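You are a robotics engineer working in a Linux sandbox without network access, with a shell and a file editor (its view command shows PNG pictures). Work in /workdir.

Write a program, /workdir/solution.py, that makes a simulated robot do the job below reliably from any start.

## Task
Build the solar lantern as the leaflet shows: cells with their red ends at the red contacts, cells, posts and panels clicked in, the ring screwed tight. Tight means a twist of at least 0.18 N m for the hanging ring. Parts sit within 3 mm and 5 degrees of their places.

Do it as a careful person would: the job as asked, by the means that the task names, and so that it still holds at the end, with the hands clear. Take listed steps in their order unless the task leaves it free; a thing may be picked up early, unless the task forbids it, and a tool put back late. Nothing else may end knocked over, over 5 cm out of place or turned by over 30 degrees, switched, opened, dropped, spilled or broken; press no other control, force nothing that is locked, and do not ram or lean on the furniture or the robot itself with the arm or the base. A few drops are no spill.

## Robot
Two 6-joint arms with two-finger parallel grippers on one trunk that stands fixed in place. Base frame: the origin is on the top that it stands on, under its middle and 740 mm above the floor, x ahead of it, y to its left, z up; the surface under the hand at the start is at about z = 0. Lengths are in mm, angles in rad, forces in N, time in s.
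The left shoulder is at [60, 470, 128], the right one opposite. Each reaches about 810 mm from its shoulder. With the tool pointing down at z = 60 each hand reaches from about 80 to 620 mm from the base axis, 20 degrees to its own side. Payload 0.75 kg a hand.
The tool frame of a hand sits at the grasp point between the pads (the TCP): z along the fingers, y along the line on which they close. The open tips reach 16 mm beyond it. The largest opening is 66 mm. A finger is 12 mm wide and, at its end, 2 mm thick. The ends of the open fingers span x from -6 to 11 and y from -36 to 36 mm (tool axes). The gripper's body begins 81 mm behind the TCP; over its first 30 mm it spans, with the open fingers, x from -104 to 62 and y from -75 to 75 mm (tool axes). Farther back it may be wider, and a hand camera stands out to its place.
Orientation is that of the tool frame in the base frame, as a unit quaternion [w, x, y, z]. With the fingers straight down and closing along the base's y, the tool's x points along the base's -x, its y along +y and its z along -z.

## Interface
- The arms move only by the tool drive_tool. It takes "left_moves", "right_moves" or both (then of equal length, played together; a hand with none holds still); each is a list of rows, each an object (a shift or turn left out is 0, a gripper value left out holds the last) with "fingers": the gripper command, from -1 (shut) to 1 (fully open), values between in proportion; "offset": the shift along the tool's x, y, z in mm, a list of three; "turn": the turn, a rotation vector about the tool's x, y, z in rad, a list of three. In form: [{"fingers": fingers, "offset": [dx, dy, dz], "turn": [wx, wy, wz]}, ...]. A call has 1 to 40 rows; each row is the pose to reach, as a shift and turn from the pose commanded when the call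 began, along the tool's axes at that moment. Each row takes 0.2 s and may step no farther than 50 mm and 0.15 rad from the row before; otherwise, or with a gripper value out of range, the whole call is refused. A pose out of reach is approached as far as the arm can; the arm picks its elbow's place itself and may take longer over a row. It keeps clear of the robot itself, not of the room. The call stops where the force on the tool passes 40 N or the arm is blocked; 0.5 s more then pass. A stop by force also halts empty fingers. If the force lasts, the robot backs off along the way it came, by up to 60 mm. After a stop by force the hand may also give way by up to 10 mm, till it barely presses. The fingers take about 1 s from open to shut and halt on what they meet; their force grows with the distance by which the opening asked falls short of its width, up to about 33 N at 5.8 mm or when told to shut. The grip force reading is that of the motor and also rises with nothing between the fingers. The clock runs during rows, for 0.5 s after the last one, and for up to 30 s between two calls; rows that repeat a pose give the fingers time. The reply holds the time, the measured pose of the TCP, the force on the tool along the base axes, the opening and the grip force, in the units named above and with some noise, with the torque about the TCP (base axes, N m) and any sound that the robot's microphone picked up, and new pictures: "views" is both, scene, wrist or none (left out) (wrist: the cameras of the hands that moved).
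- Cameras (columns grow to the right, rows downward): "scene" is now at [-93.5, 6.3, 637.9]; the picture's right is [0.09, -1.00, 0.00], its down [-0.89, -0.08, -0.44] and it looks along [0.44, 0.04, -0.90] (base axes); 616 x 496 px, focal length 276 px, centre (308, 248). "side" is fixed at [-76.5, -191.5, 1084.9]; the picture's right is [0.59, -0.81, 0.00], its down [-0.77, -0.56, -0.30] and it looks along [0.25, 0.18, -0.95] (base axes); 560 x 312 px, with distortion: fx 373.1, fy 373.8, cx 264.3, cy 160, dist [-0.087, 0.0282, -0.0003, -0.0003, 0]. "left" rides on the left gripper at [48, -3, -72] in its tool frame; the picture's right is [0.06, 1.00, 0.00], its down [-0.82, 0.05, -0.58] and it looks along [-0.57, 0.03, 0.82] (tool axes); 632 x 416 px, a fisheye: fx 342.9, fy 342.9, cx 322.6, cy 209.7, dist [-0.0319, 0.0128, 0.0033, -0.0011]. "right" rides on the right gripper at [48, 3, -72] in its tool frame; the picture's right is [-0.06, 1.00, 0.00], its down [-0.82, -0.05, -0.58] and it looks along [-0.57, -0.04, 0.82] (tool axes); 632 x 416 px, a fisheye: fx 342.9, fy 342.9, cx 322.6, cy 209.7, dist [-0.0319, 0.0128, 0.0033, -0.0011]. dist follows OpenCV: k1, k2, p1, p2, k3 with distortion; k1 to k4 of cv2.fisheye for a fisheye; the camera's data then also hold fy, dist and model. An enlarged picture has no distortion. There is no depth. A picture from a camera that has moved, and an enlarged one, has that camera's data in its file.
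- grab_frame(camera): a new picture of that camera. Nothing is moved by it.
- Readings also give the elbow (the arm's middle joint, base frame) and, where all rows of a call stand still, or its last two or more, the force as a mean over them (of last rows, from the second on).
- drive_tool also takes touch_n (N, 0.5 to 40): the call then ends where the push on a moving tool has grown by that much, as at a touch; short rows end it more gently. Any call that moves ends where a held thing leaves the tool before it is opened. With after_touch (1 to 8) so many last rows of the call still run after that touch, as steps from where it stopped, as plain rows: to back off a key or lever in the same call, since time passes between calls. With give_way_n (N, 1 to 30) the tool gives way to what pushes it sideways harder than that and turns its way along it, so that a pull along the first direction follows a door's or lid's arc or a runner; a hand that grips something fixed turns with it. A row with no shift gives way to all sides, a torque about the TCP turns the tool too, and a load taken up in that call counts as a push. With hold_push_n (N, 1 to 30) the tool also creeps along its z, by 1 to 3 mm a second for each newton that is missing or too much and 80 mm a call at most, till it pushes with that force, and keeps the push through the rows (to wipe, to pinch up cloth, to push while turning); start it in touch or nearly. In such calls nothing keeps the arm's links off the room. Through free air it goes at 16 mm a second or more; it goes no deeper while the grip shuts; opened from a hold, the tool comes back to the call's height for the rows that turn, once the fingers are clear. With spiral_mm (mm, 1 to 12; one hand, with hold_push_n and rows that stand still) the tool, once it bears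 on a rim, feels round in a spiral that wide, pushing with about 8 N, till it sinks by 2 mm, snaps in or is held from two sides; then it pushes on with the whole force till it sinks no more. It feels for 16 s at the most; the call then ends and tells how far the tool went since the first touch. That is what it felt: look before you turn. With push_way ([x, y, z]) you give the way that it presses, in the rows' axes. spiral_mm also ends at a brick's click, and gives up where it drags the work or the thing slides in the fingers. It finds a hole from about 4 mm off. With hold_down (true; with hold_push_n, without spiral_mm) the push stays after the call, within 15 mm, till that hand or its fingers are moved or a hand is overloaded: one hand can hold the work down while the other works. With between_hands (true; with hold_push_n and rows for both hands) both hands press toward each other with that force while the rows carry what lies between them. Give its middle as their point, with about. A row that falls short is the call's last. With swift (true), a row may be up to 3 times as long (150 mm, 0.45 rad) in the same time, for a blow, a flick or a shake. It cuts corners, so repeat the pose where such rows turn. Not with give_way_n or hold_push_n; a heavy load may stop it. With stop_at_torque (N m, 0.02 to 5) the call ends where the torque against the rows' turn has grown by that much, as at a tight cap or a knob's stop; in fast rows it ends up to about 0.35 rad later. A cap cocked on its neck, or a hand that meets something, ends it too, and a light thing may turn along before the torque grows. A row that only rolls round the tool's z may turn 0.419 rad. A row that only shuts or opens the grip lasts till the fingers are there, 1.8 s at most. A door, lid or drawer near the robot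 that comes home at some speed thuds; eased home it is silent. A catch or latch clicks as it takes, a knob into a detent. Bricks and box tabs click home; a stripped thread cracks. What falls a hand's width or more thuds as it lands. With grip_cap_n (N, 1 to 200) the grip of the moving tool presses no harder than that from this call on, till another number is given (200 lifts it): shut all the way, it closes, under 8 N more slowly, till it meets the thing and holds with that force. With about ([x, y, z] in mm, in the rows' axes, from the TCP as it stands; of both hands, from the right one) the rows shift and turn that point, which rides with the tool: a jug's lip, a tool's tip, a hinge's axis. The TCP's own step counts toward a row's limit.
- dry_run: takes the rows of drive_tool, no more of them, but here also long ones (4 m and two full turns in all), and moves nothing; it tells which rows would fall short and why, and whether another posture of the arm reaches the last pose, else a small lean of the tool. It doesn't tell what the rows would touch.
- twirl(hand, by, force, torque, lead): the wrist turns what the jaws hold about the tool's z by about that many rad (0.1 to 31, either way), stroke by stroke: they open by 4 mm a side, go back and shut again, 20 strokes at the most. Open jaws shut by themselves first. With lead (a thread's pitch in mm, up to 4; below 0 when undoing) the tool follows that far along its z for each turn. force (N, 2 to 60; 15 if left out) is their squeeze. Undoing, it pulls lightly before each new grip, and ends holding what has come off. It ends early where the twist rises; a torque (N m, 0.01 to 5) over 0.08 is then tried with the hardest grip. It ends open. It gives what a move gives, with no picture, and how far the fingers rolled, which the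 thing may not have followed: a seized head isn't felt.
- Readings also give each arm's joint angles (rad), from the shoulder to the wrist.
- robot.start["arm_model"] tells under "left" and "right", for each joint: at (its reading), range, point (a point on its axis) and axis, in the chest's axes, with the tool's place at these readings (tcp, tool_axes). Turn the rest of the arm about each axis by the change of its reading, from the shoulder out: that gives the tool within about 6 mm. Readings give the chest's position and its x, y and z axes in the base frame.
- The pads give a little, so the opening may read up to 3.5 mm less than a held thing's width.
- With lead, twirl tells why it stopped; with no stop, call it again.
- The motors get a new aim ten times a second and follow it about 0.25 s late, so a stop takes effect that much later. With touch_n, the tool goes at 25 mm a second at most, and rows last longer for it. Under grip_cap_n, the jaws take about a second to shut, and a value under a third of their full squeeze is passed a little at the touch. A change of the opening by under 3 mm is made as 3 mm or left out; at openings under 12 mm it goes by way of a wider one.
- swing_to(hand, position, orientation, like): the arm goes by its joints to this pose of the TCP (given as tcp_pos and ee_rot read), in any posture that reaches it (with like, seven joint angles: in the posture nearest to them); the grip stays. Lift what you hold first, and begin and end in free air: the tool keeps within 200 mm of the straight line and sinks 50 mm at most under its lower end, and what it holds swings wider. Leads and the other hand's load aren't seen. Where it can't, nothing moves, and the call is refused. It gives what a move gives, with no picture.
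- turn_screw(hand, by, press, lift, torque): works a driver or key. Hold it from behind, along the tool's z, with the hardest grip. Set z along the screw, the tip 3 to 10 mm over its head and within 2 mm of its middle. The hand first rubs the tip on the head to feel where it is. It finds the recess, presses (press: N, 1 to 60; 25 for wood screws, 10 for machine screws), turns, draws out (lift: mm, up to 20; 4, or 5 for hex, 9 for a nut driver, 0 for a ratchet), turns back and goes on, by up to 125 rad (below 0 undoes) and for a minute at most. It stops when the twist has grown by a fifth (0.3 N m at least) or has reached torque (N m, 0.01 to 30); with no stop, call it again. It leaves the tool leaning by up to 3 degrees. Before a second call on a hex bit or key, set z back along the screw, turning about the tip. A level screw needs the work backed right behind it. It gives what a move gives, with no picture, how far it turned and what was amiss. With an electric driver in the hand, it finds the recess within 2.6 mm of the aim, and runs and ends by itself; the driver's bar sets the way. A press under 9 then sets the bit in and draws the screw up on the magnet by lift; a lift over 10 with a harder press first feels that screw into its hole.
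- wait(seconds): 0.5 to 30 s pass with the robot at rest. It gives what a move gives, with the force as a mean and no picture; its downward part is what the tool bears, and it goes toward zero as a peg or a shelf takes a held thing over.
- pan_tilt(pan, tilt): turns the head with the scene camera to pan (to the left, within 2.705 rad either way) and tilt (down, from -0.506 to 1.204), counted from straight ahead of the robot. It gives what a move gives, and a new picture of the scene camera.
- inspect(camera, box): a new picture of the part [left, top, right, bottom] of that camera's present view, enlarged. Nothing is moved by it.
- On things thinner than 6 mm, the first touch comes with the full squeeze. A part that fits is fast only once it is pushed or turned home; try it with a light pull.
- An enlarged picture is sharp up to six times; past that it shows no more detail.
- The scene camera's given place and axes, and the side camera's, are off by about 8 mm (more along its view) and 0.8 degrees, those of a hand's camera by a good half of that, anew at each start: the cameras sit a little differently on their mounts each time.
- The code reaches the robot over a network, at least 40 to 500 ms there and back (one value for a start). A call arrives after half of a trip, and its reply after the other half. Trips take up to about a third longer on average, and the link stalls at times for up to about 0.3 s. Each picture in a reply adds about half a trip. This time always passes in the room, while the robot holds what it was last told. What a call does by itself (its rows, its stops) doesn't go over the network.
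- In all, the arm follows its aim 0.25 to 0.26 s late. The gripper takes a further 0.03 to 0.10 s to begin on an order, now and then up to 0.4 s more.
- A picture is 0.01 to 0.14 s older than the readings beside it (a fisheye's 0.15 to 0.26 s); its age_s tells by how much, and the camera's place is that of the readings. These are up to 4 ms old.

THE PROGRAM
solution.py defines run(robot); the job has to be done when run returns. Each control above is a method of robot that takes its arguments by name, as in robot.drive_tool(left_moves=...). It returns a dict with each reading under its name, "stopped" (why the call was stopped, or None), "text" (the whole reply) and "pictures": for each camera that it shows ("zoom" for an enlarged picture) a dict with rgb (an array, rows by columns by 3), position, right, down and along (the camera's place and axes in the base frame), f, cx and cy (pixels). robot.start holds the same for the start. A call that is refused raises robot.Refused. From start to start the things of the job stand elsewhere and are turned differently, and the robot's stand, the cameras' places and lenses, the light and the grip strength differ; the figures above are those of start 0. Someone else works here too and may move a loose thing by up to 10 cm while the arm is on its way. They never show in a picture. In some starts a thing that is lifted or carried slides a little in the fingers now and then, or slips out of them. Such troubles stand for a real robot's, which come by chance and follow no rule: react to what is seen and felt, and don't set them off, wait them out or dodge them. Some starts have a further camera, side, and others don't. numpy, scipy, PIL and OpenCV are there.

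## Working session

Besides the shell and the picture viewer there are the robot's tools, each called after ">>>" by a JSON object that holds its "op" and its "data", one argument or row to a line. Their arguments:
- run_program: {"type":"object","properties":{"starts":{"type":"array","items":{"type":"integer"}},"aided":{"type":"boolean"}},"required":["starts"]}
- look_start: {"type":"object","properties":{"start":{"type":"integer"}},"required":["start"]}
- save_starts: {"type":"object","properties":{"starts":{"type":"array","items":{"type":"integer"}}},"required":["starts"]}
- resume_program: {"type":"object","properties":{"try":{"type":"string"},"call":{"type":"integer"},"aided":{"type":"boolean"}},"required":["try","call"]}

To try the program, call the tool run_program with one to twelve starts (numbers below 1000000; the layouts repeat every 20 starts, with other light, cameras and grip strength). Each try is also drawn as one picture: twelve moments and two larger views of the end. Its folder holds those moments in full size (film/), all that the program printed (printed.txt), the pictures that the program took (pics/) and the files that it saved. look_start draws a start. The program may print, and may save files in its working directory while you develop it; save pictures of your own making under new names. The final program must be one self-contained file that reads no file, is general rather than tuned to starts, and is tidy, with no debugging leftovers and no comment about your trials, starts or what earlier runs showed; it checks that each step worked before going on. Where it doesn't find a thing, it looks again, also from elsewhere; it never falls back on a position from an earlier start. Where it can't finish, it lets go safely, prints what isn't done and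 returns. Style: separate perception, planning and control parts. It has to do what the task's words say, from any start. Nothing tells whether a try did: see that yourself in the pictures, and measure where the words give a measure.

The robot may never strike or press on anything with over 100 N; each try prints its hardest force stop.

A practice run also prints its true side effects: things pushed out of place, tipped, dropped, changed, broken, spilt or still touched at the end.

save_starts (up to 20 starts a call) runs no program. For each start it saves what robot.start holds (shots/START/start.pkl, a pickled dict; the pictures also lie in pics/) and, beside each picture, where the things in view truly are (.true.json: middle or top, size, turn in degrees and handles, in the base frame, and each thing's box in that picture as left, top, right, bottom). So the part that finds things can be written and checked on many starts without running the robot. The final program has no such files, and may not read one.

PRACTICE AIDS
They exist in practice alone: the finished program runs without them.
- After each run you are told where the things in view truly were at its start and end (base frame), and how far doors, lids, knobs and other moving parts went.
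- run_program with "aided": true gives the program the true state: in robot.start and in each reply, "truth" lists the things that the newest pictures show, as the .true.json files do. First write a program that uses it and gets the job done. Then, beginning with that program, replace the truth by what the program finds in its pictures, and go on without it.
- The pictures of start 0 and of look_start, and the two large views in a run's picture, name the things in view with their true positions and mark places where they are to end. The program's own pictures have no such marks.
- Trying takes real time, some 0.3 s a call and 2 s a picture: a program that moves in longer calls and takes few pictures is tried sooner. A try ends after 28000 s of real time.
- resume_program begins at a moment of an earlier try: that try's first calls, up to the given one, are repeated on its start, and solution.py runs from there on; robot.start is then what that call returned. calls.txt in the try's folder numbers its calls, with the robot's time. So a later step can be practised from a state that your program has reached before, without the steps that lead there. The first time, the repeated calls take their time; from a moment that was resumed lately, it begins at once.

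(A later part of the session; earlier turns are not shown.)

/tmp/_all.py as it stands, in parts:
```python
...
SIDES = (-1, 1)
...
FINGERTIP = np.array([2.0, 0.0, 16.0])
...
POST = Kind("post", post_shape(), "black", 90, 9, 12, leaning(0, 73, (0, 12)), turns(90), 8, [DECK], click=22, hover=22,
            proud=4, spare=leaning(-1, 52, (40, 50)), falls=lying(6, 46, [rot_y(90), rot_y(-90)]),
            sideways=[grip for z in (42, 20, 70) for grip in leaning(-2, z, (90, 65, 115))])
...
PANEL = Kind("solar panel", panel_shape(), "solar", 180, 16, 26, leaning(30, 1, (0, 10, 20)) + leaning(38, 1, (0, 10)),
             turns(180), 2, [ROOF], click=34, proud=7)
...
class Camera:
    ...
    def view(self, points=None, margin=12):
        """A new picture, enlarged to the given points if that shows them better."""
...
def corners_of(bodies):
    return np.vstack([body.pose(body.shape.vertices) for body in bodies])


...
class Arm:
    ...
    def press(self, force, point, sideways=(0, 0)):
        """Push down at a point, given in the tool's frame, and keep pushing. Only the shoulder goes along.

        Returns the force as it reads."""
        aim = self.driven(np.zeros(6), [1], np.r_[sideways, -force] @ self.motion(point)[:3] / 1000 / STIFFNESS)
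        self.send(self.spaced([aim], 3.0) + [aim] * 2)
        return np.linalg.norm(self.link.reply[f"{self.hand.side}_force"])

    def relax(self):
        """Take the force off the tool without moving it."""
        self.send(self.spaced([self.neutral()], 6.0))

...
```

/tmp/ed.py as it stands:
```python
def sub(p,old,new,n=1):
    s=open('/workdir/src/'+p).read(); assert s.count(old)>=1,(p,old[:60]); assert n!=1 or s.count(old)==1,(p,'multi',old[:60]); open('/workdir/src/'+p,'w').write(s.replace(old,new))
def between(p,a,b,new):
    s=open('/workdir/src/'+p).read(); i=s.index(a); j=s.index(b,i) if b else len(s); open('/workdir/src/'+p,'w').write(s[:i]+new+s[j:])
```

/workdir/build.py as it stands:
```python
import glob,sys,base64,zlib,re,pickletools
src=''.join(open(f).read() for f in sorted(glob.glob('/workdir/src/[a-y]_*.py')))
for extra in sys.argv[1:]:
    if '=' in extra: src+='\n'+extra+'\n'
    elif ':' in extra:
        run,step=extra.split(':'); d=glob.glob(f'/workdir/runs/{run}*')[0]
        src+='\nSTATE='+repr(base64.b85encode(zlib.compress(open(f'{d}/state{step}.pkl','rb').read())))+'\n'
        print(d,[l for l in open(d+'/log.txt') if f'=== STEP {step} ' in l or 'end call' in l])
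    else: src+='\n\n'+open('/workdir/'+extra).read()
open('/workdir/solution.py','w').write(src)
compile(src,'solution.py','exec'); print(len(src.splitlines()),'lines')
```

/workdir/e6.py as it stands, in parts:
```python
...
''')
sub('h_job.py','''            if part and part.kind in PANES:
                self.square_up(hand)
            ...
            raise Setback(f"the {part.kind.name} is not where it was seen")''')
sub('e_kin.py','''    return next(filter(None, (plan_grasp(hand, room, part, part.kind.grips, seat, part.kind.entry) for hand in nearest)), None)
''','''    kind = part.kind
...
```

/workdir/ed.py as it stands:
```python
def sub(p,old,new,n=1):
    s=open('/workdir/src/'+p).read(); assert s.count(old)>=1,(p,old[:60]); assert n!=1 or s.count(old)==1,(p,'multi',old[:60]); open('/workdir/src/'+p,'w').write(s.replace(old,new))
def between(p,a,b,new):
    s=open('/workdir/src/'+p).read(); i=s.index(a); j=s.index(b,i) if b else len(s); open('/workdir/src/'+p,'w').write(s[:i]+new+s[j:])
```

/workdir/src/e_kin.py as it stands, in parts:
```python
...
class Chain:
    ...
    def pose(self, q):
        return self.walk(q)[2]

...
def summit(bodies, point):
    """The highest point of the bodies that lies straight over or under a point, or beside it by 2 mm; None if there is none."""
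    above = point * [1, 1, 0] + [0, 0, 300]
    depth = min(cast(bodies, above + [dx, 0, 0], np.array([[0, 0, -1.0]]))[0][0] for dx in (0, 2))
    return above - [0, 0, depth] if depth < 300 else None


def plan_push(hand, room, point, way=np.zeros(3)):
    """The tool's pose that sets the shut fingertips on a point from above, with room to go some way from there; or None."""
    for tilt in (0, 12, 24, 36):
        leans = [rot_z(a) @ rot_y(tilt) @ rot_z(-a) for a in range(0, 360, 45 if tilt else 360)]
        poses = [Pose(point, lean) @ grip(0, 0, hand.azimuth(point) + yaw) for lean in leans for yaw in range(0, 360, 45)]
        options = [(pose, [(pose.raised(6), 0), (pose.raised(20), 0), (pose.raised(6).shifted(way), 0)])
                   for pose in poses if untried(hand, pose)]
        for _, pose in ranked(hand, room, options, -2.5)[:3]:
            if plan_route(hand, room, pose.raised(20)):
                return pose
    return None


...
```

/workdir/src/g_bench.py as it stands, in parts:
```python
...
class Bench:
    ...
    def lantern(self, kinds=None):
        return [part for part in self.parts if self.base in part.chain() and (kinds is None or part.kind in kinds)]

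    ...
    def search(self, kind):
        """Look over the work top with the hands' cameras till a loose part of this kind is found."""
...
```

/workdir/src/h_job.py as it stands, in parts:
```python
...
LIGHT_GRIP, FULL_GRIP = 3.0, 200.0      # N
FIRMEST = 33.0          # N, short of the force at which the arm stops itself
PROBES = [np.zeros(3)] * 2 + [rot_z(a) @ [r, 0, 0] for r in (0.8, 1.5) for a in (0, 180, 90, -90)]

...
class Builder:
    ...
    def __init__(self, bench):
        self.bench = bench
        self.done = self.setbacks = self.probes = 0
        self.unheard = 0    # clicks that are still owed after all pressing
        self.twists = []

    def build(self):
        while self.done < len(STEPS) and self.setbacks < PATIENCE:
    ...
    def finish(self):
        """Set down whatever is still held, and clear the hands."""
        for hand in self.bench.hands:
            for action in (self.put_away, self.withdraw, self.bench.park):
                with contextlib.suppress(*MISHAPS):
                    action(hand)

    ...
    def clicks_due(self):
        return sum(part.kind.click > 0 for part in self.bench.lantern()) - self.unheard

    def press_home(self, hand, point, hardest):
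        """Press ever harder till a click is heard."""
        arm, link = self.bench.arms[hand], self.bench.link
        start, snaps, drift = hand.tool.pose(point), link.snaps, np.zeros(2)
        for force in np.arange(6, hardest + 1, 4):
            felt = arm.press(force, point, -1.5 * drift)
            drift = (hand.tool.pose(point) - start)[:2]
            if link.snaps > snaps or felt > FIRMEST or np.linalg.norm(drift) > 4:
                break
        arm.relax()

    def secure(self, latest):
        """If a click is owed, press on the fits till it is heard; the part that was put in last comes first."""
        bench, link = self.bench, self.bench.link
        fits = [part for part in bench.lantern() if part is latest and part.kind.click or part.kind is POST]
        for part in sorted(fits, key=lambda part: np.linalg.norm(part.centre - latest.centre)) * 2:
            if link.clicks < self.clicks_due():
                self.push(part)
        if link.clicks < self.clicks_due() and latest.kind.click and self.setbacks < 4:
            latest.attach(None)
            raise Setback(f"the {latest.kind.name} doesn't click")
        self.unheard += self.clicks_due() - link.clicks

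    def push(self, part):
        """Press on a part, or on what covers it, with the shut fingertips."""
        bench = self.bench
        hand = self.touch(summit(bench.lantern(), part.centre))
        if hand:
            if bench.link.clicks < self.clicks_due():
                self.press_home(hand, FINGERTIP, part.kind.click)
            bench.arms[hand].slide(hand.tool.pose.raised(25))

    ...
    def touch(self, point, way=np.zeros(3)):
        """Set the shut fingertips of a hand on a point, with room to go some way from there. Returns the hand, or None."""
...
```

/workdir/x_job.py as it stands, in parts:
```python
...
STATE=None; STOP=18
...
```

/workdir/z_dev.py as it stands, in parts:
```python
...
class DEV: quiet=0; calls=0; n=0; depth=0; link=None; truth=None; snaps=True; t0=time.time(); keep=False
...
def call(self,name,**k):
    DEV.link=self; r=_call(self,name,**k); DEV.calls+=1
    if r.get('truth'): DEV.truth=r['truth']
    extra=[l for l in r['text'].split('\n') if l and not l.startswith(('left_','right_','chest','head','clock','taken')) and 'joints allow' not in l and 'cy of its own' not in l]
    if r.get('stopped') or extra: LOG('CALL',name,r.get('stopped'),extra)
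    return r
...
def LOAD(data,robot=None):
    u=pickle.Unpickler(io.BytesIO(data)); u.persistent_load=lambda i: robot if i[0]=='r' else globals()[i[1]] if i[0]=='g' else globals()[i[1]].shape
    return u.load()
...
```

```bash
cd /workdir && grep -nE "heard|> let_go|> push|> grasp|> lower|> clear_frame|! " runs/081_start145/log.txt | cut -c1-160 | head -70; grep -n "heard" -B14 -A6 runs/081_start145/log.txt | cut -c1-190 | head -90
```

```text
3:[966 1573s]   > grasp solar panel Grasp
30:[998 1624s]  > lower right (-0.0,-31.0,128.8 y-0.0 l0.0)
36:[1003 1628s] > let_go right base (-0.0,-31.0,128.8 y-0.0 l0.0)
43:[1009 1634s]   > grasp solar panel Grasp
50:[1017 1646s]    > clear_frame right (162.2,-1.7,149.4 y-107.8 l170.6)
71:[1042 1670s]  > lower right (-0.0,-31.0,128.8 y0.0 l0.0)
73:[1044 1673s]    CALL drive_tool None ['heard: pop']
75:[1045 1674s]   CALL wait None ['heard: snap']
79:[1047 1674s] > let_go right base (-0.0,-31.0,128.8 y0.0 l0.0)
86:[1053 1680s]   > grasp solar panel Grasp
95:[1063 1702s]    > clear_frame left (179.9,55.5,149.2 y73.0 l170.3)
116:[1088 1727s]  > lower left (0.0,-31.0,128.8 y180.0 l0.0)
122:[1093 1731s] > let_go left base (0.0,-31.0,128.8 y180.0 l0.0)
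129:[1099 1738s]   > grasp solar panel Grasp
136:[1107 1749s]    > clear_frame left (180.2,55.4,149.3 y72.3 l170.4)
154:[1127 1769s]  > lower left (-0.0,-31.0,128.8 y-180.0 l0.0)
160:[1132 1773s] > let_go left base (-0.0,-31.0,128.8 y-180.0 l0.0)
167:[1138 1779s]   > grasp solar panel Grasp
175:[1147 1800s]    > clear_frame right (162.8,-3.0,149.3 y-107.4 l170.0)
197:[1173 1827s]  > lower right (0.0,-31.0,128.8 y0.0 l0.0)
203:[1178 1832s] > let_go right base (0.0,-31.0,128.8 y0.0 l0.0)
210:[1184 1838s]   > grasp solar panel Grasp
217:[1192 1849s]    > clear_frame right (162.8,-1.6,149.3 y-107.3 l170.5)
237:[1216 1873s]  > lower right (0.0,-31.0,128.8 y-0.0 l0.0)
240:[1219 1877s]   CALL wait None ['heard: pop']
244:[1221 1877s] > let_go right base (0.0,-31.0,128.8 y-0.0 l0.0)
251:[1227 1883s]   > grasp solar panel Grasp
259:[1236 1904s]    > clear_frame left (179.9,55.0,149.2 y72.5 l170.2)
280:[1261 1929s]  > lower left (-0.0,-31.0,128.8 y-180.0 l0.0)
286:[1266 1933s] > let_go left base (-0.0,-31.0,128.8 y-180.0 l0.0)
293:[1272 1939s]   > grasp solar panel Grasp
300:[1280 1951s]    > clear_frame left (179.9,55.0,149.1 y72.8 l170.3)
319:[1303 1974s]  > lower left (-0.0,-31.0,128.8 y180.0 l0.0)
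325:[1308 1978s] > let_go left base (-0.0,-31.0,128.8 y180.0 l0.0)
328:[1311 1983s]  > push solar panel
339:[1320 1999s]     CALL drive_tool None ['heard: snap']
343:[1322 2003s]  > push post
346:[1325 2012s]  > push post
348:[1327 2016s]  > push post
350:[1329 2020s]  > push post
352:[1331 2024s]  > push solar panel
360:[1337 2038s]     CALL drive_tool None ['heard: pop']
362:[1338 2040s]     CALL drive_tool None ['heard: snap']
366:[1340 2043s]  > push post
369:[1343 2052s]  > push post
371:[1345 2056s]  > push post
373:[1347 2060s]  > push post
375:[1349 2064s]  ! secure the solar panel doesn't click
59-[1029 1660s]  < travel Room (162.8,-1.7,161.0 y-107.1 l169.9)  miss [ 0.85 -0.67 -0.84][-0.03  0.11  0.12] F[-3.2 -9.3 -3.1] w24.8 load(0.4,-30.1,139.9 y0.1 l0.1)
60-[1029 1660s]  > enter right (-0.0,-31.0,128.8 y0.0 l0.0)
61-[1029 1660s]   > size_up right (-0.0,-31.0,128.8 y0.0 l0.0)
62-[1029 1660s]    > check_grip right
63-[1032 1661s]     track solar panel [19, 20] 0.98/307 0.87/107  => 0.0 0.0 -0.1 |-0.1 0.1 0.1
64-[1035 1663s]    refine [21, 22] roof 0.64/322, solar panel 0.94/325 ; base 0.4 -0.1 -0.4 |0.0 0.0 -0.1; scene -0.7 0.0 -0.3 |-0.0 -0.0 0.0; pinch 0.1 0.0 -0.3 |-0.0 0.2 0.0
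65-[1036 1665s]   < slide (162.5,-2.3,160.9 y-107.1 l168.5)  miss [-0.2  -0.49 -0.35][-0.24 -0.09  0.02] F[2.3 9.5 1.3] w24.8 load(0.8,-31.0,141.3 y0.0 l1.0)
66-[1037 1666s]   < dip (162.7,-1.7,150.5 y-107.1 l169.7) 7  miss [-0.48 -0.62  6.08] droop[-3.42 -1.99] F[-0.1 -6.8 -0.7] w24.8 load(0.7,-31.3,136.9 y-0.0 l0.5)
67-[1040 1667s]   refine [23, 24] roof 0.64/308, solar panel 0.88/105 ; base -0.0 0.0 -0.3 |0.0 0.0 0.0; scene -0.7 -0.1 -0.7 |0.0 -0.0 0.0
68-[1041 1669s]   < dip (162.7,-1.7,150.7 y-107.1 l169.7) 3.50  miss [-0.52  0.72  6.04] droop[-2.33 -3.72] F[-0.2  0.2  2.6] w24.8 load(-0.5,-31.7,136.8 y0.0 l0.8)
69-[1042 1670s]   < dip (162.7,-1.7,150.7 y-107.1 l169.7) -4.50  miss [-0.24  0.57 -0.09] droop[-2.33 -3.72] F[-1.3 -8.2  4. ] w24.8 load(-0.5,-31.4,130.7 y0.0 l0.2)
70-[1042 1670s]  < enter True 
71-[1042 1670s]  > lower right (-0.0,-31.0,128.8 y0.0 l0.0)
72-[1043 1672s]   < slide (162.7,-1.7,145.7 y-107.1 l169.7)  miss [0.01 0.74 4.41][ 0.48 -0.02 -0.05] F[-0.7  3.5 11.2] w24.8 load(-0.9,-31.2,130.5 y-0.0 l0.5)
73:[1044 1673s]    CALL drive_tool None ['heard: pop']
74-[1044 1673s]   < relax  F[ 0.5 -2.5 -1. ] w24.8 load(-0.7,-30.8,131.2 y-0.1 l0.4)
75:[1045 1674s]   CALL wait None ['heard: snap']
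76-[1047 1674s]   refine [25, 26] roof 0.64/312, solar panel 0.90/105 ; base -0.3 0.2 -0.4 |0.0 0.1 -0.0; scene -0.7 -0.1 -0.4 |0.0 -0.0 -0.0
77-[1047 1674s]  < lower True 
78-[1047 1674s] < insert (-0.0,-31.0,128.8 y0.0 l0.0) 
79-[1047 1674s] > let_go right base (-0.0,-31.0,128.8 y0.0 l0.0)
80-[1049 1678s]  < slide (160.3,-7.9,190.5 y-107.2 l169.1)  miss [ 0.89 -0.17  1.14][ 0.04  0.01 -0.27] F[ 0.5 -0.1 -5.1] w33.8
81-[1050 1679s] > locate right solar panel
--
226-[1202 1862s]   > size_up right (0.0,-31.0,128.8 y-0.0 l0.0)
227-[1202 1862s]    > check_grip right
228-[1205 1863s]     track solar panel [75, 76] 0.99/308 0.86/104  => 0.0 -0.0 -0.1 |-0.1 0.0 0.0
229-[1208 1865s]    refine [77, 78] roof 0.66/328, solar panel 0.95/322 ; base 0.0 -0.2 -0.4 |0.0 0.1 0.1; scene -0.8 -0.0 -0.4 |0.0 -0.0 0.0; pinch 0.1 -0.0 -0.3 |-0.1 0.1 0.0
230-[1209 1867s]   < slide (162.6,-2.9,161.3 y-107.3 l168.5)  miss [ 0.8   0.16 -1.61][-0.17 -0.02  0.07] F[ 2.3 10.5  1.3] w24.8 load(0.6,-30.0,140.1 y0.1 l1.1)
231-[1210 1868s]   < slide (162.6,-2.9,161.3 y-107.3 l168.5)  miss [ 0.5  -0.03  0.38][ 0.17 -0.08  0.1 ] F[ 1.4  6.4 -1.4] w24.8 load(0.8,-30.3,142.3 y0.1 l1.4)
232-[1211 1869s]   < dip (162.7,-2.3,151.0 y-107.3 l169.8) 7  miss [-0.09 -0.27  6.54] droop[-3.84 -3.27] F[ 0.2 -5.5 -0.5] w24.8 load(1.0,-30.8,137.3 y-0.0 l0.8)
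233-[1214 1870s]   refine [79, 80] roof 0.64/307, solar panel 0.87/103 ; base 0.0 0.1 -0.4 |0.0 0.1 -0.0; scene -0.7 -0.1 -0.5 |0.0 -0.0 0.0
234-[1215 1872s]   < dip (162.8,-2.4,151.0 y-107.4 l169.7) 3.50  miss [-0.42 -0.56  1.72] droop[-3.53 -1.44] F[-1.  -6.  -1.2] w24.8 load(1.4,-31.0,132.5 y0.0 l0.1)
235-[1216 1873s]   < dip (162.8,-2.4,151.0 y-107.4 l169.7) -4.50  miss [-0.    0.34  0.02] droop[-3.53 -1.44] F[-1.2 -9.   3. ] w24.8 load(0.4,-30.9,130.8 y0.0 l0.2)
236-[1216 1873s]  < enter True 
237-[1216 1873s]  > lower right (0.0,-31.0,128.8 y-0.0 l0.0)
238-[1217 1875s]   < slide (162.8,-1.6,146.0 y-107.4 l169.7)  miss [-0.03  0.81  4.64][ 0.5  -0.31 -0.16] F[ 0.9  2.5 11.9] w24.8 load(-1.0,-31.1,130.7 y-0.2 l0.6)
239-[1218 1876s]   < relax  F[0.4 3.8 2.5] w24.8 load(-1.0,-31.1,131.3 y-0.3 l0.6)
240:[1219 1877s]   CALL wait None ['heard: pop']
241-[1221 1877s]   refine [81, 82] roof 0.63/304, solar panel 0.87/102 ; base -0.2 0.0 -0.5 |0.0 0.1 0.0; scene -0.7 -0.0 -0.5 |0.0 -0.0 -0.0
242-[1221 1877s]  < lower True 
243-[1221 1877s] < insert (0.0,-31.0,128.8 y-0.0 l0.0) 
244-[1221 1877s] > let_go right base (0.0,-31.0,128.8 y-0.0 l0.0)
245-[1223 1881s]  < slide (160.1,-7.7,190.4 y-107.7 l169.0)  miss [-0.74 -0.12  0.45][ 0.07 -0.01 -0.11] F[ 0.5  0.1 -5. ] w33.8
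246-[1224 1882s] > locate right solar panel
--
325-[1308 1978s] > let_go left base (-0.0,-31.0,128.8 y180.0 l0.0)
326-[1310 1982s]  < slide (181.5,61.3,190.1 y73.0 l169.7)  miss [-0.18 -0.27  0.01][-0.09 -0.15  0.14] F[ 0.6 -0.3 -5.3] w33.8
327-[1311 1983s] > secure solar panel
328-[1311 1983s]  > push solar panel
329-[1311 1983s]   > touch
330-[1313 1988s]    < travel Room (168.1,23.9,170.3 y103.7 l168.0)  miss [ 0.4   0.85 -0.38][-0.11  0.23 -0.14] F[-2.4 10.4 -2.9] w0.0
331-[1314 1990s]    < slide (168.1,23.9,155.3 y103.7 l168.0)  miss [-0.26 -0.02 -0.22][ 0.04  0.05 -0.22] F[ 1.3 -1.9  4. ] w0.0
332-[1315 1992s]    < slide (168.1,23.9,148.3 y103.7 l168.0)  miss [0.09 0.02 4.01][-0.09 -0.2  -0.01] F[ 0.4 -2.3  8.6] w0.0
333-[1315 1992s]   < touch left 
334-[1315 1992s]   > press_home left 34
335-[1316 1993s]    < press int64 7.12 F[-1.6  5.1  4.7] w0.0
336-[1317 1995s]    < press int64 11.71 F[-1.2  4.1 10.9] w0.0
337-[1318 1996s]    < press int64 14.26 F[-0.9  4.8 13.4] w0.0
338-[1319 1998s]    < press int64 18.13 F[-1.   3.8 17.7] w0.0
339:[1320 1999s]     CALL drive_tool None ['heard: snap']
340-[1320 1999s]    < press int64 24.41 F[ 0.4 -0.4 24.4] w0.0
341-[1321 2001s]    < relax  F[ 0.1 -0.7  0.3] w0.0
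342-[1322 2003s]   < slide (167.8,24.1,176.2 y103.6 l167.7)  miss [ 0.44 -0.64  0.61][-0.21 -0.15  0.01] F[-0.3  1.7 -3.7] w0.0
343-[1322 2003s]  > push post
344-[1322 2003s]   > touch
345-[1324 2011s]    < travel Room (340.0,423.0,240.0 y170.5 l180.0)  miss [-0.01 -0.91  0.24][ 0.23 -0.2  -0.03] F[ 6.7 -2.5  2.9] w0.0
346-[1325 2012s]  > push post
347-[1325 2012s]   > touch
348-[1327 2016s]  > push post
349-[1327 2016s]   > touch
350-[1329 2020s]  > push post
351-[1329 2020s]   > touch
352-[1331 2024s]  > push solar panel
353-[1331 2024s]   > touch
354-[1333 2032s]    < travel Room (168.1,23.9,170.3 y103.7 l168.0)  miss [ 0.97  0.03 -0.68][-0.01  0.08 -0.02] F[-1.9  9.2 -3. ] w0.0
355-[1334 2034s]    < slide (168.1,23.9,155.3 y103.7 l168.0)  miss [-0.56  0.09 -0.23][0.01 0.07 0.03] F[ 0.1 -1.1  3.1] w0.0
356-[1335 2036s]    < slide (168.1,23.9,148.3 y103.7 l168.0)  miss [-0.22 -0.37  2.9 ][-0.04 -0.08 -0.17] F[ 0.2 -5.8 10.7] w0.0
357-[1335 2036s]   < touch left 
358-[1335 2036s]   > press_home left 34
359-[1336 2037s]    < press int64 7.83 F[-0.8  5.2  5.8] w0.0
360:[1337 2038s]     CALL drive_tool None ['heard: pop']
361-[1337 2038s]    < press int64 12.31 F[-0.9 -2.1 12.1] w0.0
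362:[1338 2040s]     CALL drive_tool None ['heard: snap']
363-[1338 2040s]    < press int64 14.68 F[-1.7  4.7 13.8] w0.0
364-[1339 2041s]    < relax  F[ 0.6 -1.6  0.7] w0.0
365-[1340 2043s]   < slide (167.7,23.5,176.3 y103.4 l167.7)  miss [ 0.17  0.26 -0.47][ 0.15 -0.09  0.33] F[-1.3  0.  -4. ] w0.0
366-[1340 2043s]  > push post
367-[1340 2043s]   > touch
368-[1342 2051s]    < travel Room (340.0,423.0,240.0 y170.5 l180.0)  miss [-0.3   0.16  0.11][ 0.14 -0.08 -0.03] F[ 5.7 -2.   3.1] w0.0
```

```bash
cd /workdir && python3 - <<'E'
import glob,re,collections
idx=collections.Counter(); n=0
for f in sorted(glob.glob('runs/0[345]*/log.txt')):
    if int(f[5:8])<39: continue
    step=None; ev=collections.defaultdict(list); ctx=''; k=0; L=open(f).read().split('\n')
    for i,l in enumerate(L):
        m=re.search(r'=== STEP (\d+)',l)
        if m: step=int(m[1])
        m=re.search(r'> (push \w+|lower|enter|screw|grasp|let_go|press_home|wind_back)',l)
        if m:
            if m[1]!='press_home': ctx=m[1]
            k=0
        if '< press ' in l: k+=1
        if 'heard' in l and step is not None and ('snap' in l or 'pop' in l):
            s=','.join(re.findall('snap|pop',l)); ev[step].append(f"{s}@{ctx.replace(' ','_')}{k}{'W' if 'CALL wait' in l else ''}")
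            if step>=16 and ctx=='push solar' and s=='snap': idx[k]+=1
    if step==17: n+=1
    odd={s:e for s,e in ev.items() if s>=13 and (any('pop' in x for x in e) or len(e)>1)}
    if odd: print(f[5:17],odd,open(f[:-7]+'printed.txt').read().strip().split('\n')[-1])
print(n,sorted(idx.items()))
E
sed -n 81,86p src/g_bench.py; grep -n '"wait"' -B6 -A8 src/*.py | head -60
```

```text
040_start53/ {15: ['pop,pop@wind_back2', 'snap@wind_back2', 'snap@push_post0']} done 17 unheard 0
040_start56/ {15: ['pop@wind_back2', 'snap@let_go0'], 16: ['pop@enter0', 'snap@enter0', 'pop@push_solar0', 'snap@push_solar0', 'pop@push_solar1', 'snap@push_solar1', 'snap@push_solar4'], 17: ['pop@push_solar0', 'snap@push_solar1', 'snap,pop@push_solar5', 'snap@push_solar6']} done 18 unheard 0
043_start61/ {13: ['pop@lower0', 'snap@let_go0']} done 18 unheard 0
044_start77/ {15: ['pop@grasp0', 'snap@wind_back1']} done 18 unheard 0
044_start78/ {13: ['pop@lower0', 'snap@lower0']} done 15 unheard 0
044_start83/ {13: ['pop@lower0', 'snap@lower0']} done 15 unheard 0
049_start97/ {15: ['pop@wind_back2', 'snap@wind_back2']} done 18 unheard 0
055_start129 {13: ['pop@lower0', 'snap@lower0']} done 18 unheard 0
056_start137 {15: ['pop@wind_back2', 'snap@wind_back2'], 16: ['snap@lower0', 'pop@let_go0', 'snap@push_solar0'], 17: ['pop@let_go0', 'snap@push_solar0', 'snap@push_solar4']} done 18 unheard 0
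057_start140 {15: ['pop@wind_back2', 'snap@wind_back2']} done 18 unheard 0
057_start144 {13: ['pop@lower0', 'snap@let_go0']} done 18 unheard 0
057_start145 {13: ['pop@lower0', 'snap@lower0'], 15: ['pop@let_go0', 'snap@push_post0']} done 18 unheard 0
64 [(0, 3), (1, 2), (3, 5), (4, 111), (5, 7), (6, 2)]
    def look(self, hand, points=None, margin=12):
        """A picture by a hand's camera, once the arm has come to rest."""
        self.link.call("wait", seconds=0.5)
        return self.eyes[hand].view(points, margin)

    def tiles(self):
src/g_bench.py-77-        for other in self.hands:
src/g_bench.py-78-            if other is not hand:
src/g_bench.py-79-                self.park(other)
src/g_bench.py-80-
src/g_bench.py-81-    def look(self, hand, points=None, margin=12):
src/g_bench.py-82-        """A picture by a hand's camera, once the arm has come to rest."""
src/g_bench.py:83:        self.link.call("wait", seconds=0.5)
src/g_bench.py-84-        return self.eyes[hand].view(points, margin)
src/g_bench.py-85-
src/g_bench.py-86-    def tiles(self):
src/g_bench.py-87-        """Enlarged pictures by the scene camera that cover the work top."""
src/g_bench.py-88-        return [self.scene.view(np.vstack([oblong((-40, 340), (y - 170, y + 170), z) for z in (0, 100)]), 0)
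src/g_bench.py-89-                for y in (-250, 0, 250)]
src/g_bench.py-90-
src/g_bench.py-91-    def prepare(self, attempt):
--
src/g_bench.py-206-        """Hold a pane's face up to the scene camera, and fit it within its plane, as measured from the fingers."""
src/g_bench.py-207-        believed, pane = hand.pinch.local, hand.load
src/g_bench.py-208-        route = plan_show(hand, self.room(hand), self.scene.body.pose.p)
src/g_bench.py-209-        if not route:
src/g_bench.py-210-            return
src/g_bench.py-211-        self.arms[hand].go(route)
src/g_bench.py:212:        self.link.call("wait", seconds=0.5)
src/g_bench.py-213-        view = self.scene.view(corners_of([pane]), 45)
src/g_bench.py-214-        Fit({hand.tool: spread(2.5, 2.5, 0.3, 0.3)}, self.everything()).refine([(view, hand.fingers)], 3.0)
src/g_bench.py-215-        near, far = (in_grip(pane.kind, slide) * (BETWEEN_JAWS + 0.01) for slide in (1.5, 8))
src/g_bench.py-216-        swings = [(hand.pinch, np.radians([0, 0, 0, 0, angle, 0])) for angle in range(-35, 36, 5) if angle]
src/g_bench.py-217-        if self.track([view], [pane], hand.pinch, near, far, 25, swings) < SURE:
src/g_bench.py-218-            hand.pinch.local = believed
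src/g_bench.py-219-        hand.update(hand.q, hand.width)
src/g_bench.py-220-
```

```bash
cd /workdir && cat > /tmp/p.py <<'E'
from ed import *
sub('h_job.py','''FIRMEST = 33.0          # N, short of the force at which the arm stops itself
''','''FIRM = 16.0             # N, less than it takes to click a panel in
FIRMEST = 33.0          # N, short of the force at which the arm stops itself
''')
sub('h_job.py','''        self.twists = []

    def build''','''        self.clicked = []   # the panels whose own click has been heard
        self.twists = []

    def build''')
sub('h_job.py','''    def press_home(self, hand, point, hardest):
        """Press ever harder till a click is heard."""
        arm, link = self.bench.arms[hand], self.bench.link
        start, snaps, drift = hand.tool.pose(point), link.snaps, np.zeros(2)
        for force in np.arange(6, hardest + 1, 4):
            felt = arm.press(force, point, -1.5 * drift)
            drift = (hand.tool.pose(point) - start)[:2]
            if link.snaps > snaps or felt > FIRMEST or np.linalg.norm(drift) > 4:
                break
        arm.relax()
''','''    def press_home(self, hand, point, hardest, least=0.0):
        """Press ever harder till a click is heard; one that comes under less than the least force doesn't count.

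        Returns whether it was heard."""
        arm, link = self.bench.arms[hand], self.bench.link
        start, drift, heard = hand.tool.pose(point), np.zeros(2), False
        for force in np.arange(6, hardest + 1, 4):
            snaps = link.snaps
            felt = arm.press(force, point, -1.5 * drift)
            drift, heard = (hand.tool.pose(point) - start)[:2], link.snaps > snaps and force >= least
            if heard or felt > FIRMEST or np.linalg.norm(drift) > 4:
                break
        arm.relax()
        return heard
''')
sub('h_job.py','''        fits = [part for part in bench.lantern() if part is latest and part.kind.click or part.kind is POST]
        for part in sorted(fits, key=lambda part: np.linalg.norm(part.centre - latest.centre)) * 2:
            if link.clicks < self.clicks_due():
                self.push(part)
        if link.clicks < self.clicks_due() and latest.kind.click and self.setbacks < 4:
''','''        if latest.kind is PANEL and latest not in self.clicked:
            self.push(latest)   # whatever the count, as a post's catch may let go and take again while the roof is borne on
        fits = [part for part in bench.lantern() if part is latest and part.kind.click or part.kind is POST]
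        for part in sorted(fits, key=lambda part: np.linalg.norm(part.centre - latest.centre)) * 2:
            if link.clicks < self.clicks_due():
                self.push(part)
        if link.clicks < self.clicks_due() and latest.kind.click and latest not in self.clicked and self.setbacks < 4:
''')
sub('h_job.py','''        hand = self.touch(summit(bench.lantern(), part.centre))
        if hand:
            if bench.link.clicks < self.clicks_due():
                self.press_home(hand, FINGERTIP, part.kind.click)
''','''        hand = self.touch(summit(bench.lantern(), press_point(part, bench.lantern([PANEL]))))
        if hand:
            if part.kind is PANEL and part not in self.clicked:
                if self.press_home(hand, FINGERTIP, PANEL.click, FIRM):
                    self.clicked.append(part)
            elif bench.link.clicks < self.clicks_due():
                self.press_home(hand, FINGERTIP, part.kind.click)
''')
sub('e_kin.py','''def plan_push(hand, room, point''','''def press_point(part, panels):
    """Over which point a part is pressed: its middle; for a post under a panel, that panel's end."""
    ends = [panel.pose([s * 37, 0, 0]) for panel in panels for s in SIDES]
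    return next((end for end in ends if np.linalg.norm((end - part.centre)[:2]) < 15), part.centre)


def plan_push(hand, room, point''')
sub('g_bench.py','''        """A picture by a hand's camera, once the arm has come to rest."""
        self.link.call("wait", seconds=0.5)
''','''        """A picture by a hand's camera, once the arm has come to rest and all is quiet."""
        for seconds in (0.5, 1.5, 1.5):
            sounds = self.link.snaps + self.link.pops
            self.link.call("wait", seconds=seconds)
            if self.link.snaps + self.link.pops == sounds:
                break
''')
E
PYTHONPATH=. python3 /tmp/p.py && cat > x_panel2.py <<'E'
def run(robot):
    job,DEV.calls=LOAD(zlib.decompress(base64.b85decode(STATE)),robot); DEV.bench=b=job.bench; DEV.link=b.link
    job.clicked=[]
    job.unheard-=1      # pretend that one click is missing from the count
    job.build(); job.finish()
    print('done',job.done,'unheard',job.unheard,'clicks',b.link.clicks,len(job.clicked)); b.scene.view(corners_of(b.lantern()))
E
python3 build.py z_dev.py x_job.py x_panel2.py 057_start145:17
```

```text
/workdir/runs/057_start145 ['[966 1573s] === STEP 17 call 966 real 1862 setbacks 0\n', '[1021 1665s] end call 1021 real 1932\n']
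3036 lines
```

>>> {"op": "resume_program", "data": {
  "try": "057_start145",
  "call": 966,
  "aided": true
}}

```text
start 145: the program ran to its end; ended at 1878 s after 166 calls; force stops 0; side effects: none; picture: runs/082_start145/film.png
truly, at the start (base frame, mm): lantern base middle [196.0, 21.0, 80.0], turned -101.0 degrees; lantern deck middle [105.0, -210.0, 22.0], turned -90.0 degrees; led column middle [255.0, -330.0, 36.0], turned -90.0 degrees; mirror cone middle [195.0, -330.0, 15.0], turned -90.0 degrees; wide frosted pane middle [220.0, 337.0, 50.0], turned -91.0 degrees; narrow frosted pane middle [218.0, 227.0, 50.0], turned -91.0 degrees; wide frosted pane middle [280.0, 336.0, 50.0], turned -91.0 degrees; narrow frosted pane middle [278.0, 226.0, 50.0], turned -91.0 degrees; lantern roof middle [230.0, -210.0, 20.0], turned -90.0 degrees; red seal middle [130.0, -330.0, 12.0], turned -90.0 degrees; lantern cell middle [58.0, 341.0, 20.0], turned -91.0 degrees; lantern cell middle [56.0, 231.0, 20.0], turned -91.0 degrees; corner post middle [139.0, 359.0, 55.0], turned -91.0 degrees; corner post middle [138.0, 309.0, 55.0], turned -91.0 degrees; corner post middle [137.0, 259.0, 55.0], turned -91.0 degrees; corner post middle [136.0, 209.0, 55.0], turned -91.0 degrees
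truly, at the end (base frame, mm): lantern base middle [196.0, 20.0, 80.0], turned -106.0 degrees; lantern deck middle [197.0, 19.0, 38.0], turned -106.0 degrees; wide frosted pane middle [162.0, 29.0, 81.0], turned -106.0 degrees; narrow frosted pane middle [210.0, 64.0, 81.0], turned -16.0 degrees; wide frosted pane middle [232.0, 9.0, 81.0], turned -106.0 degrees; narrow frosted pane middle [184.0, -24.0, 81.0], turned -16.0 degrees; lantern roof middle [198.0, 19.0, 130.0], turned -106.0 degrees; red seal middle [198.0, 19.0, 146.0], turned 73.0 degrees; corner post middle [175.0, 74.0, 78.0], turned -107.0 degrees; corner post middle [244.0, 54.0, 77.0], turned -106.0 degrees; corner post middle [150.0, -15.0, 78.0], turned -16.0 degrees; corner post middle [219.0, -35.0, 78.0], turned -16.0 degrees; hanging ring middle [197.0, 20.0, 175.0], turned -51.0 degrees; solar panel middle [227.0, 11.0, 132.0], turned -106.0 degrees; solar panel middle [168.0, 28.0, 133.0], turned 74.0 degrees; lantern frame board middle [162.0, 283.0, 12.0], turned -91.0 degrees
done 18 unheard 0 clicks 8 1
```

```bash
cd /workdir && d=$(ls -d runs/*_start145 | tail -1) && grep -E "heard|> let_go|> push|< touch|press_home|! |< relax" $d/log.txt | cut -c1-130 | head -70; grep "< press " $d/log.txt | awk '{printf "%s ", $6}'
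```

```text
[998 1624s]    < relax  F[1.1 0.2 1.5] w24.8 load(-0.8,-31.3,132.3 y-0.0 l0.8)
[1001 1626s]   > let_go right base (-0.0,-31.0,128.8 y-0.0 l0.0)
[1004 1630s]   > push solar panel
[1008 1639s]    < touch right 
[1008 1639s]    > press_home right 34 16.00
[1013 1648s]      CALL drive_tool None ['heard: snap']
[1014 1650s]     < relax  F[0.1 2.5 1.6] w0.0
[1014 1650s]    < press_home True 
[1015 1652s]   > push solar panel
[1019 1659s]    < touch right 
[1019 1659s]    > press_home right 34
[1028 1676s]     < relax  F[1.  1.7 0.9] w0.0
[1028 1676s]    < press_home False 
[1029 1678s]   > push post
[1034 1688s]    < touch right 
[1034 1688s]    > press_home right 22
[1040 1700s]     < relax  F[ 4.4 15.2  6.9] w0.0
[1040 1700s]    < press_home False 
[1041 1702s]   > push post
[1045 1711s]    < touch right 
[1045 1711s]    > press_home right 22
[1047 1715s]      CALL drive_tool None ['heard: pop']
[1048 1716s]      CALL drive_tool None ['heard: snap']
[1049 1718s]     < relax  F[2.9 8.5 3.8] w0.0
[1049 1718s]    < press_home True 
[1050 1720s]   > push post
[1054 1729s]    < touch right 
[1054 1729s]    > press_home right 22
[1060 1741s]     < relax  F[ 5.5 15.5  4.8] w0.0
[1060 1741s]    < press_home False 
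[1061 1743s]   > push post
[1067 1754s]    < touch right 
[1067 1754s]    > press_home right 22
[1070 1758s]      CALL drive_tool None ['heard: pop']
[1071 1759s]      CALL drive_tool None ['heard: snap']
[1072 1761s]     < relax  F[ 0.4  1.  -1.2] w0.0
[1072 1761s]    < press_home True 
[1073 1763s]   > push solar panel
[1078 1773s]    < touch right 
[1078 1773s]    > press_home right 34
[1087 1790s]     < relax  F[0.9 2.8 0.1] w0.0
[1087 1790s]    < press_home False 
[1088 1792s]   > push post
[1092 1802s]    < touch right 
[1092 1802s]    > press_home right 22
[1098 1813s]     < relax  F[ 4.  15.9  6.4] w0.0
[1098 1813s]    < press_home False 
[1099 1815s]   > push post
[1105 1827s]      CALL drive_tool None ['heard: pop']
[1105 1827s]    < touch right 
[1105 1827s]    > press_home right 22
[1106 1828s]      CALL drive_tool None ['heard: snap']
[1107 1829s]     < relax  F[2.1 9.9 4. ] w0.0
[1107 1829s]    < press_home True 
[1108 1831s]   > push post
[1112 1840s]      CALL drive_tool None ['heard: pop']
[1114 1843s]      CALL drive_tool None ['heard: snap']
[1114 1843s]    < touch right 
[1114 1843s]    > press_home right 22
[1117 1849s]      CALL drive_tool None ['heard: pop']
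[1118 1851s]      CALL drive_tool None ['heard: snap']
[1119 1853s]     < relax  F[ 5.4 13.2  3.6] w0.0
[1119 1853s]    < press_home True 
[1120 1855s]   > push post
[1126 1866s]      CALL drive_tool None ['heard: pop']
[1126 1866s]    < touch right 
[1126 1866s]    > press_home right 22
[1128 1869s]      CALL drive_tool None ['heard: snap']
[1129 1870s]     < relax  F[3.6 9.  4.3] w0.0
[1129 1870s]    < press_home True 
8.43 11.16 14.72 16.37 21.90 9.63 16.31 17.12 20.24 22.94 24.46 27.41 35.68 13.63 14.15 21.21 19.98 28.82 8.33 16.80 16.87 10.82 20.53 16.89 23.91 22.65 10.44 14.33 19.78 24.86 9.76 11.59 14.46 19.07 23.50 24.44 31.00 32.35 13.44 17.94 17.44 21.46 27.91 11.00 15.03 13.35 19.95 20.30 11.32 13.35 
```

```bash
cd /workdir && python3 build.py && cp solution.py solution_083.py && rm -rf src_bak_083 && cp -r src src_bak_083 && diff solution_078.py solution.py; python3 -m pyflakes solution.py 2>/dev/null | head; awk 'length>140' solution.py | wc -l
```

```text
2843 lines
1477a1478,1484
> def play_to_let_go(hand, ring):
>     """How far the jaws open from a part in its seat. A panel lies loose till it is pressed, and must not be brushed."""
>     kind = hand.load.kind
>     way_back = (hand.pieces(backed(hand.tool.pose, way), kind.width + 8, loaded=False) for way in (0, 15, 30))
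>     return 8 if kind.width <= 10 or kind is PANEL and min(map(ring.clearance, way_back)) > 2 else SLACK
> 
> 
1649a1657,1662
> def press_point(part, panels):
>     """Over which point a part is pressed: its middle; for a post under a panel, that panel's end."""
>     ends = [panel.pose([s * 37, 0, 0]) for panel in panels for s in SIDES]
>     return next((end for end in ends if np.linalg.norm((end - part.centre)[:2]) < 15), part.centre)
> 
> 
2037,2038c2050,2055
<         """A picture by a hand's camera, once the arm has come to rest."""
<         self.link.call("wait", seconds=0.5)
---
>         """A picture by a hand's camera, once the arm has come to rest and all is quiet."""
>         for seconds in (0.5, 1.5, 1.5):
>             sounds = self.link.snaps + self.link.pops
>             self.link.call("wait", seconds=seconds)
>             if self.link.snaps + self.link.pops == sounds:
>                 break
2315a2333
> FIRM = 16.0             # N, less than it takes to click a panel in
2336a2355
>         self.clicked = []   # the panels whose own click has been heard
2506a2526,2527
>             if kind is PANEL and bench.on_lantern(part):
>                 self.clear_frame(hand, goal)
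2516a2538,2546
>     def clear_frame(self, hand, goal):
>         """Shut the jaws on a panel that lies on the roof, going higher for as long as they meet the frame round it."""
>         arm = self.bench.arms[hand]
>         for rise in (1.2, 1.8, 2.4):
>             if arm.jaws(0) < PANEL.width + 2:
>                 return
>             arm.jaws(PANEL.width + 12)
>             arm.settle(goal.raised(rise), FINGERTIP, 0.7)
> 
2546c2576
<         arm.jaws(part.kind.width + (12 if parent is None else SLACK if part.kind.width > 10 else 8))
---
>         arm.jaws(part.kind.width + (12 if parent is None else play_to_let_go(hand, Room(self.bench.lantern([RING])))))
2665,2666c2695,2698
<     def press_home(self, hand, point, hardest):
<         """Press ever harder till a click is heard."""
---
>     def press_home(self, hand, point, hardest, least=0.0):
>         """Press ever harder till a click is heard; one that comes under less than the least force doesn't count.
> 
>         Returns whether it was heard."""
2668c2700
<         start, snaps, drift = hand.tool.pose(point), link.snaps, np.zeros(2)
---
>         start, drift, heard = hand.tool.pose(point), np.zeros(2), False
2669a2702
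>             snaps = link.snaps
2671,2672c2704,2705
<             drift = (hand.tool.pose(point) - start)[:2]
<             if link.snaps > snaps or felt > FIRMEST or np.linalg.norm(drift) > 4:
---
>             drift, heard = (hand.tool.pose(point) - start)[:2], link.snaps > snaps and force >= least
>             if heard or felt > FIRMEST or np.linalg.norm(drift) > 4:
2674a2708
>         return heard
2678a2713,2714
>         if latest.kind is PANEL and latest not in self.clicked:
>             self.push(latest)   # whatever the count, as a post's catch may let go and take again while the roof is borne on
2683c2719
<         if link.clicks < self.clicks_due() and latest.kind.click and self.setbacks < 4:
---
>         if link.clicks < self.clicks_due() and latest.kind.click and latest not in self.clicked and self.setbacks < 4:
2691c2727
<         hand = self.touch(summit(bench.lantern(), part.centre))
---
>         hand = self.touch(summit(bench.lantern(), press_point(part, bench.lantern([PANEL]))))
2693c2729,2732
<             if bench.link.clicks < self.clicks_due():
---
>             if part.kind is PANEL and part not in self.clicked:
>                 if self.press_home(hand, FINGERTIP, PANEL.click, FIRM):
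>                     self.clicked.append(part)
>             elif bench.link.clicks < self.clicks_due():
0
```

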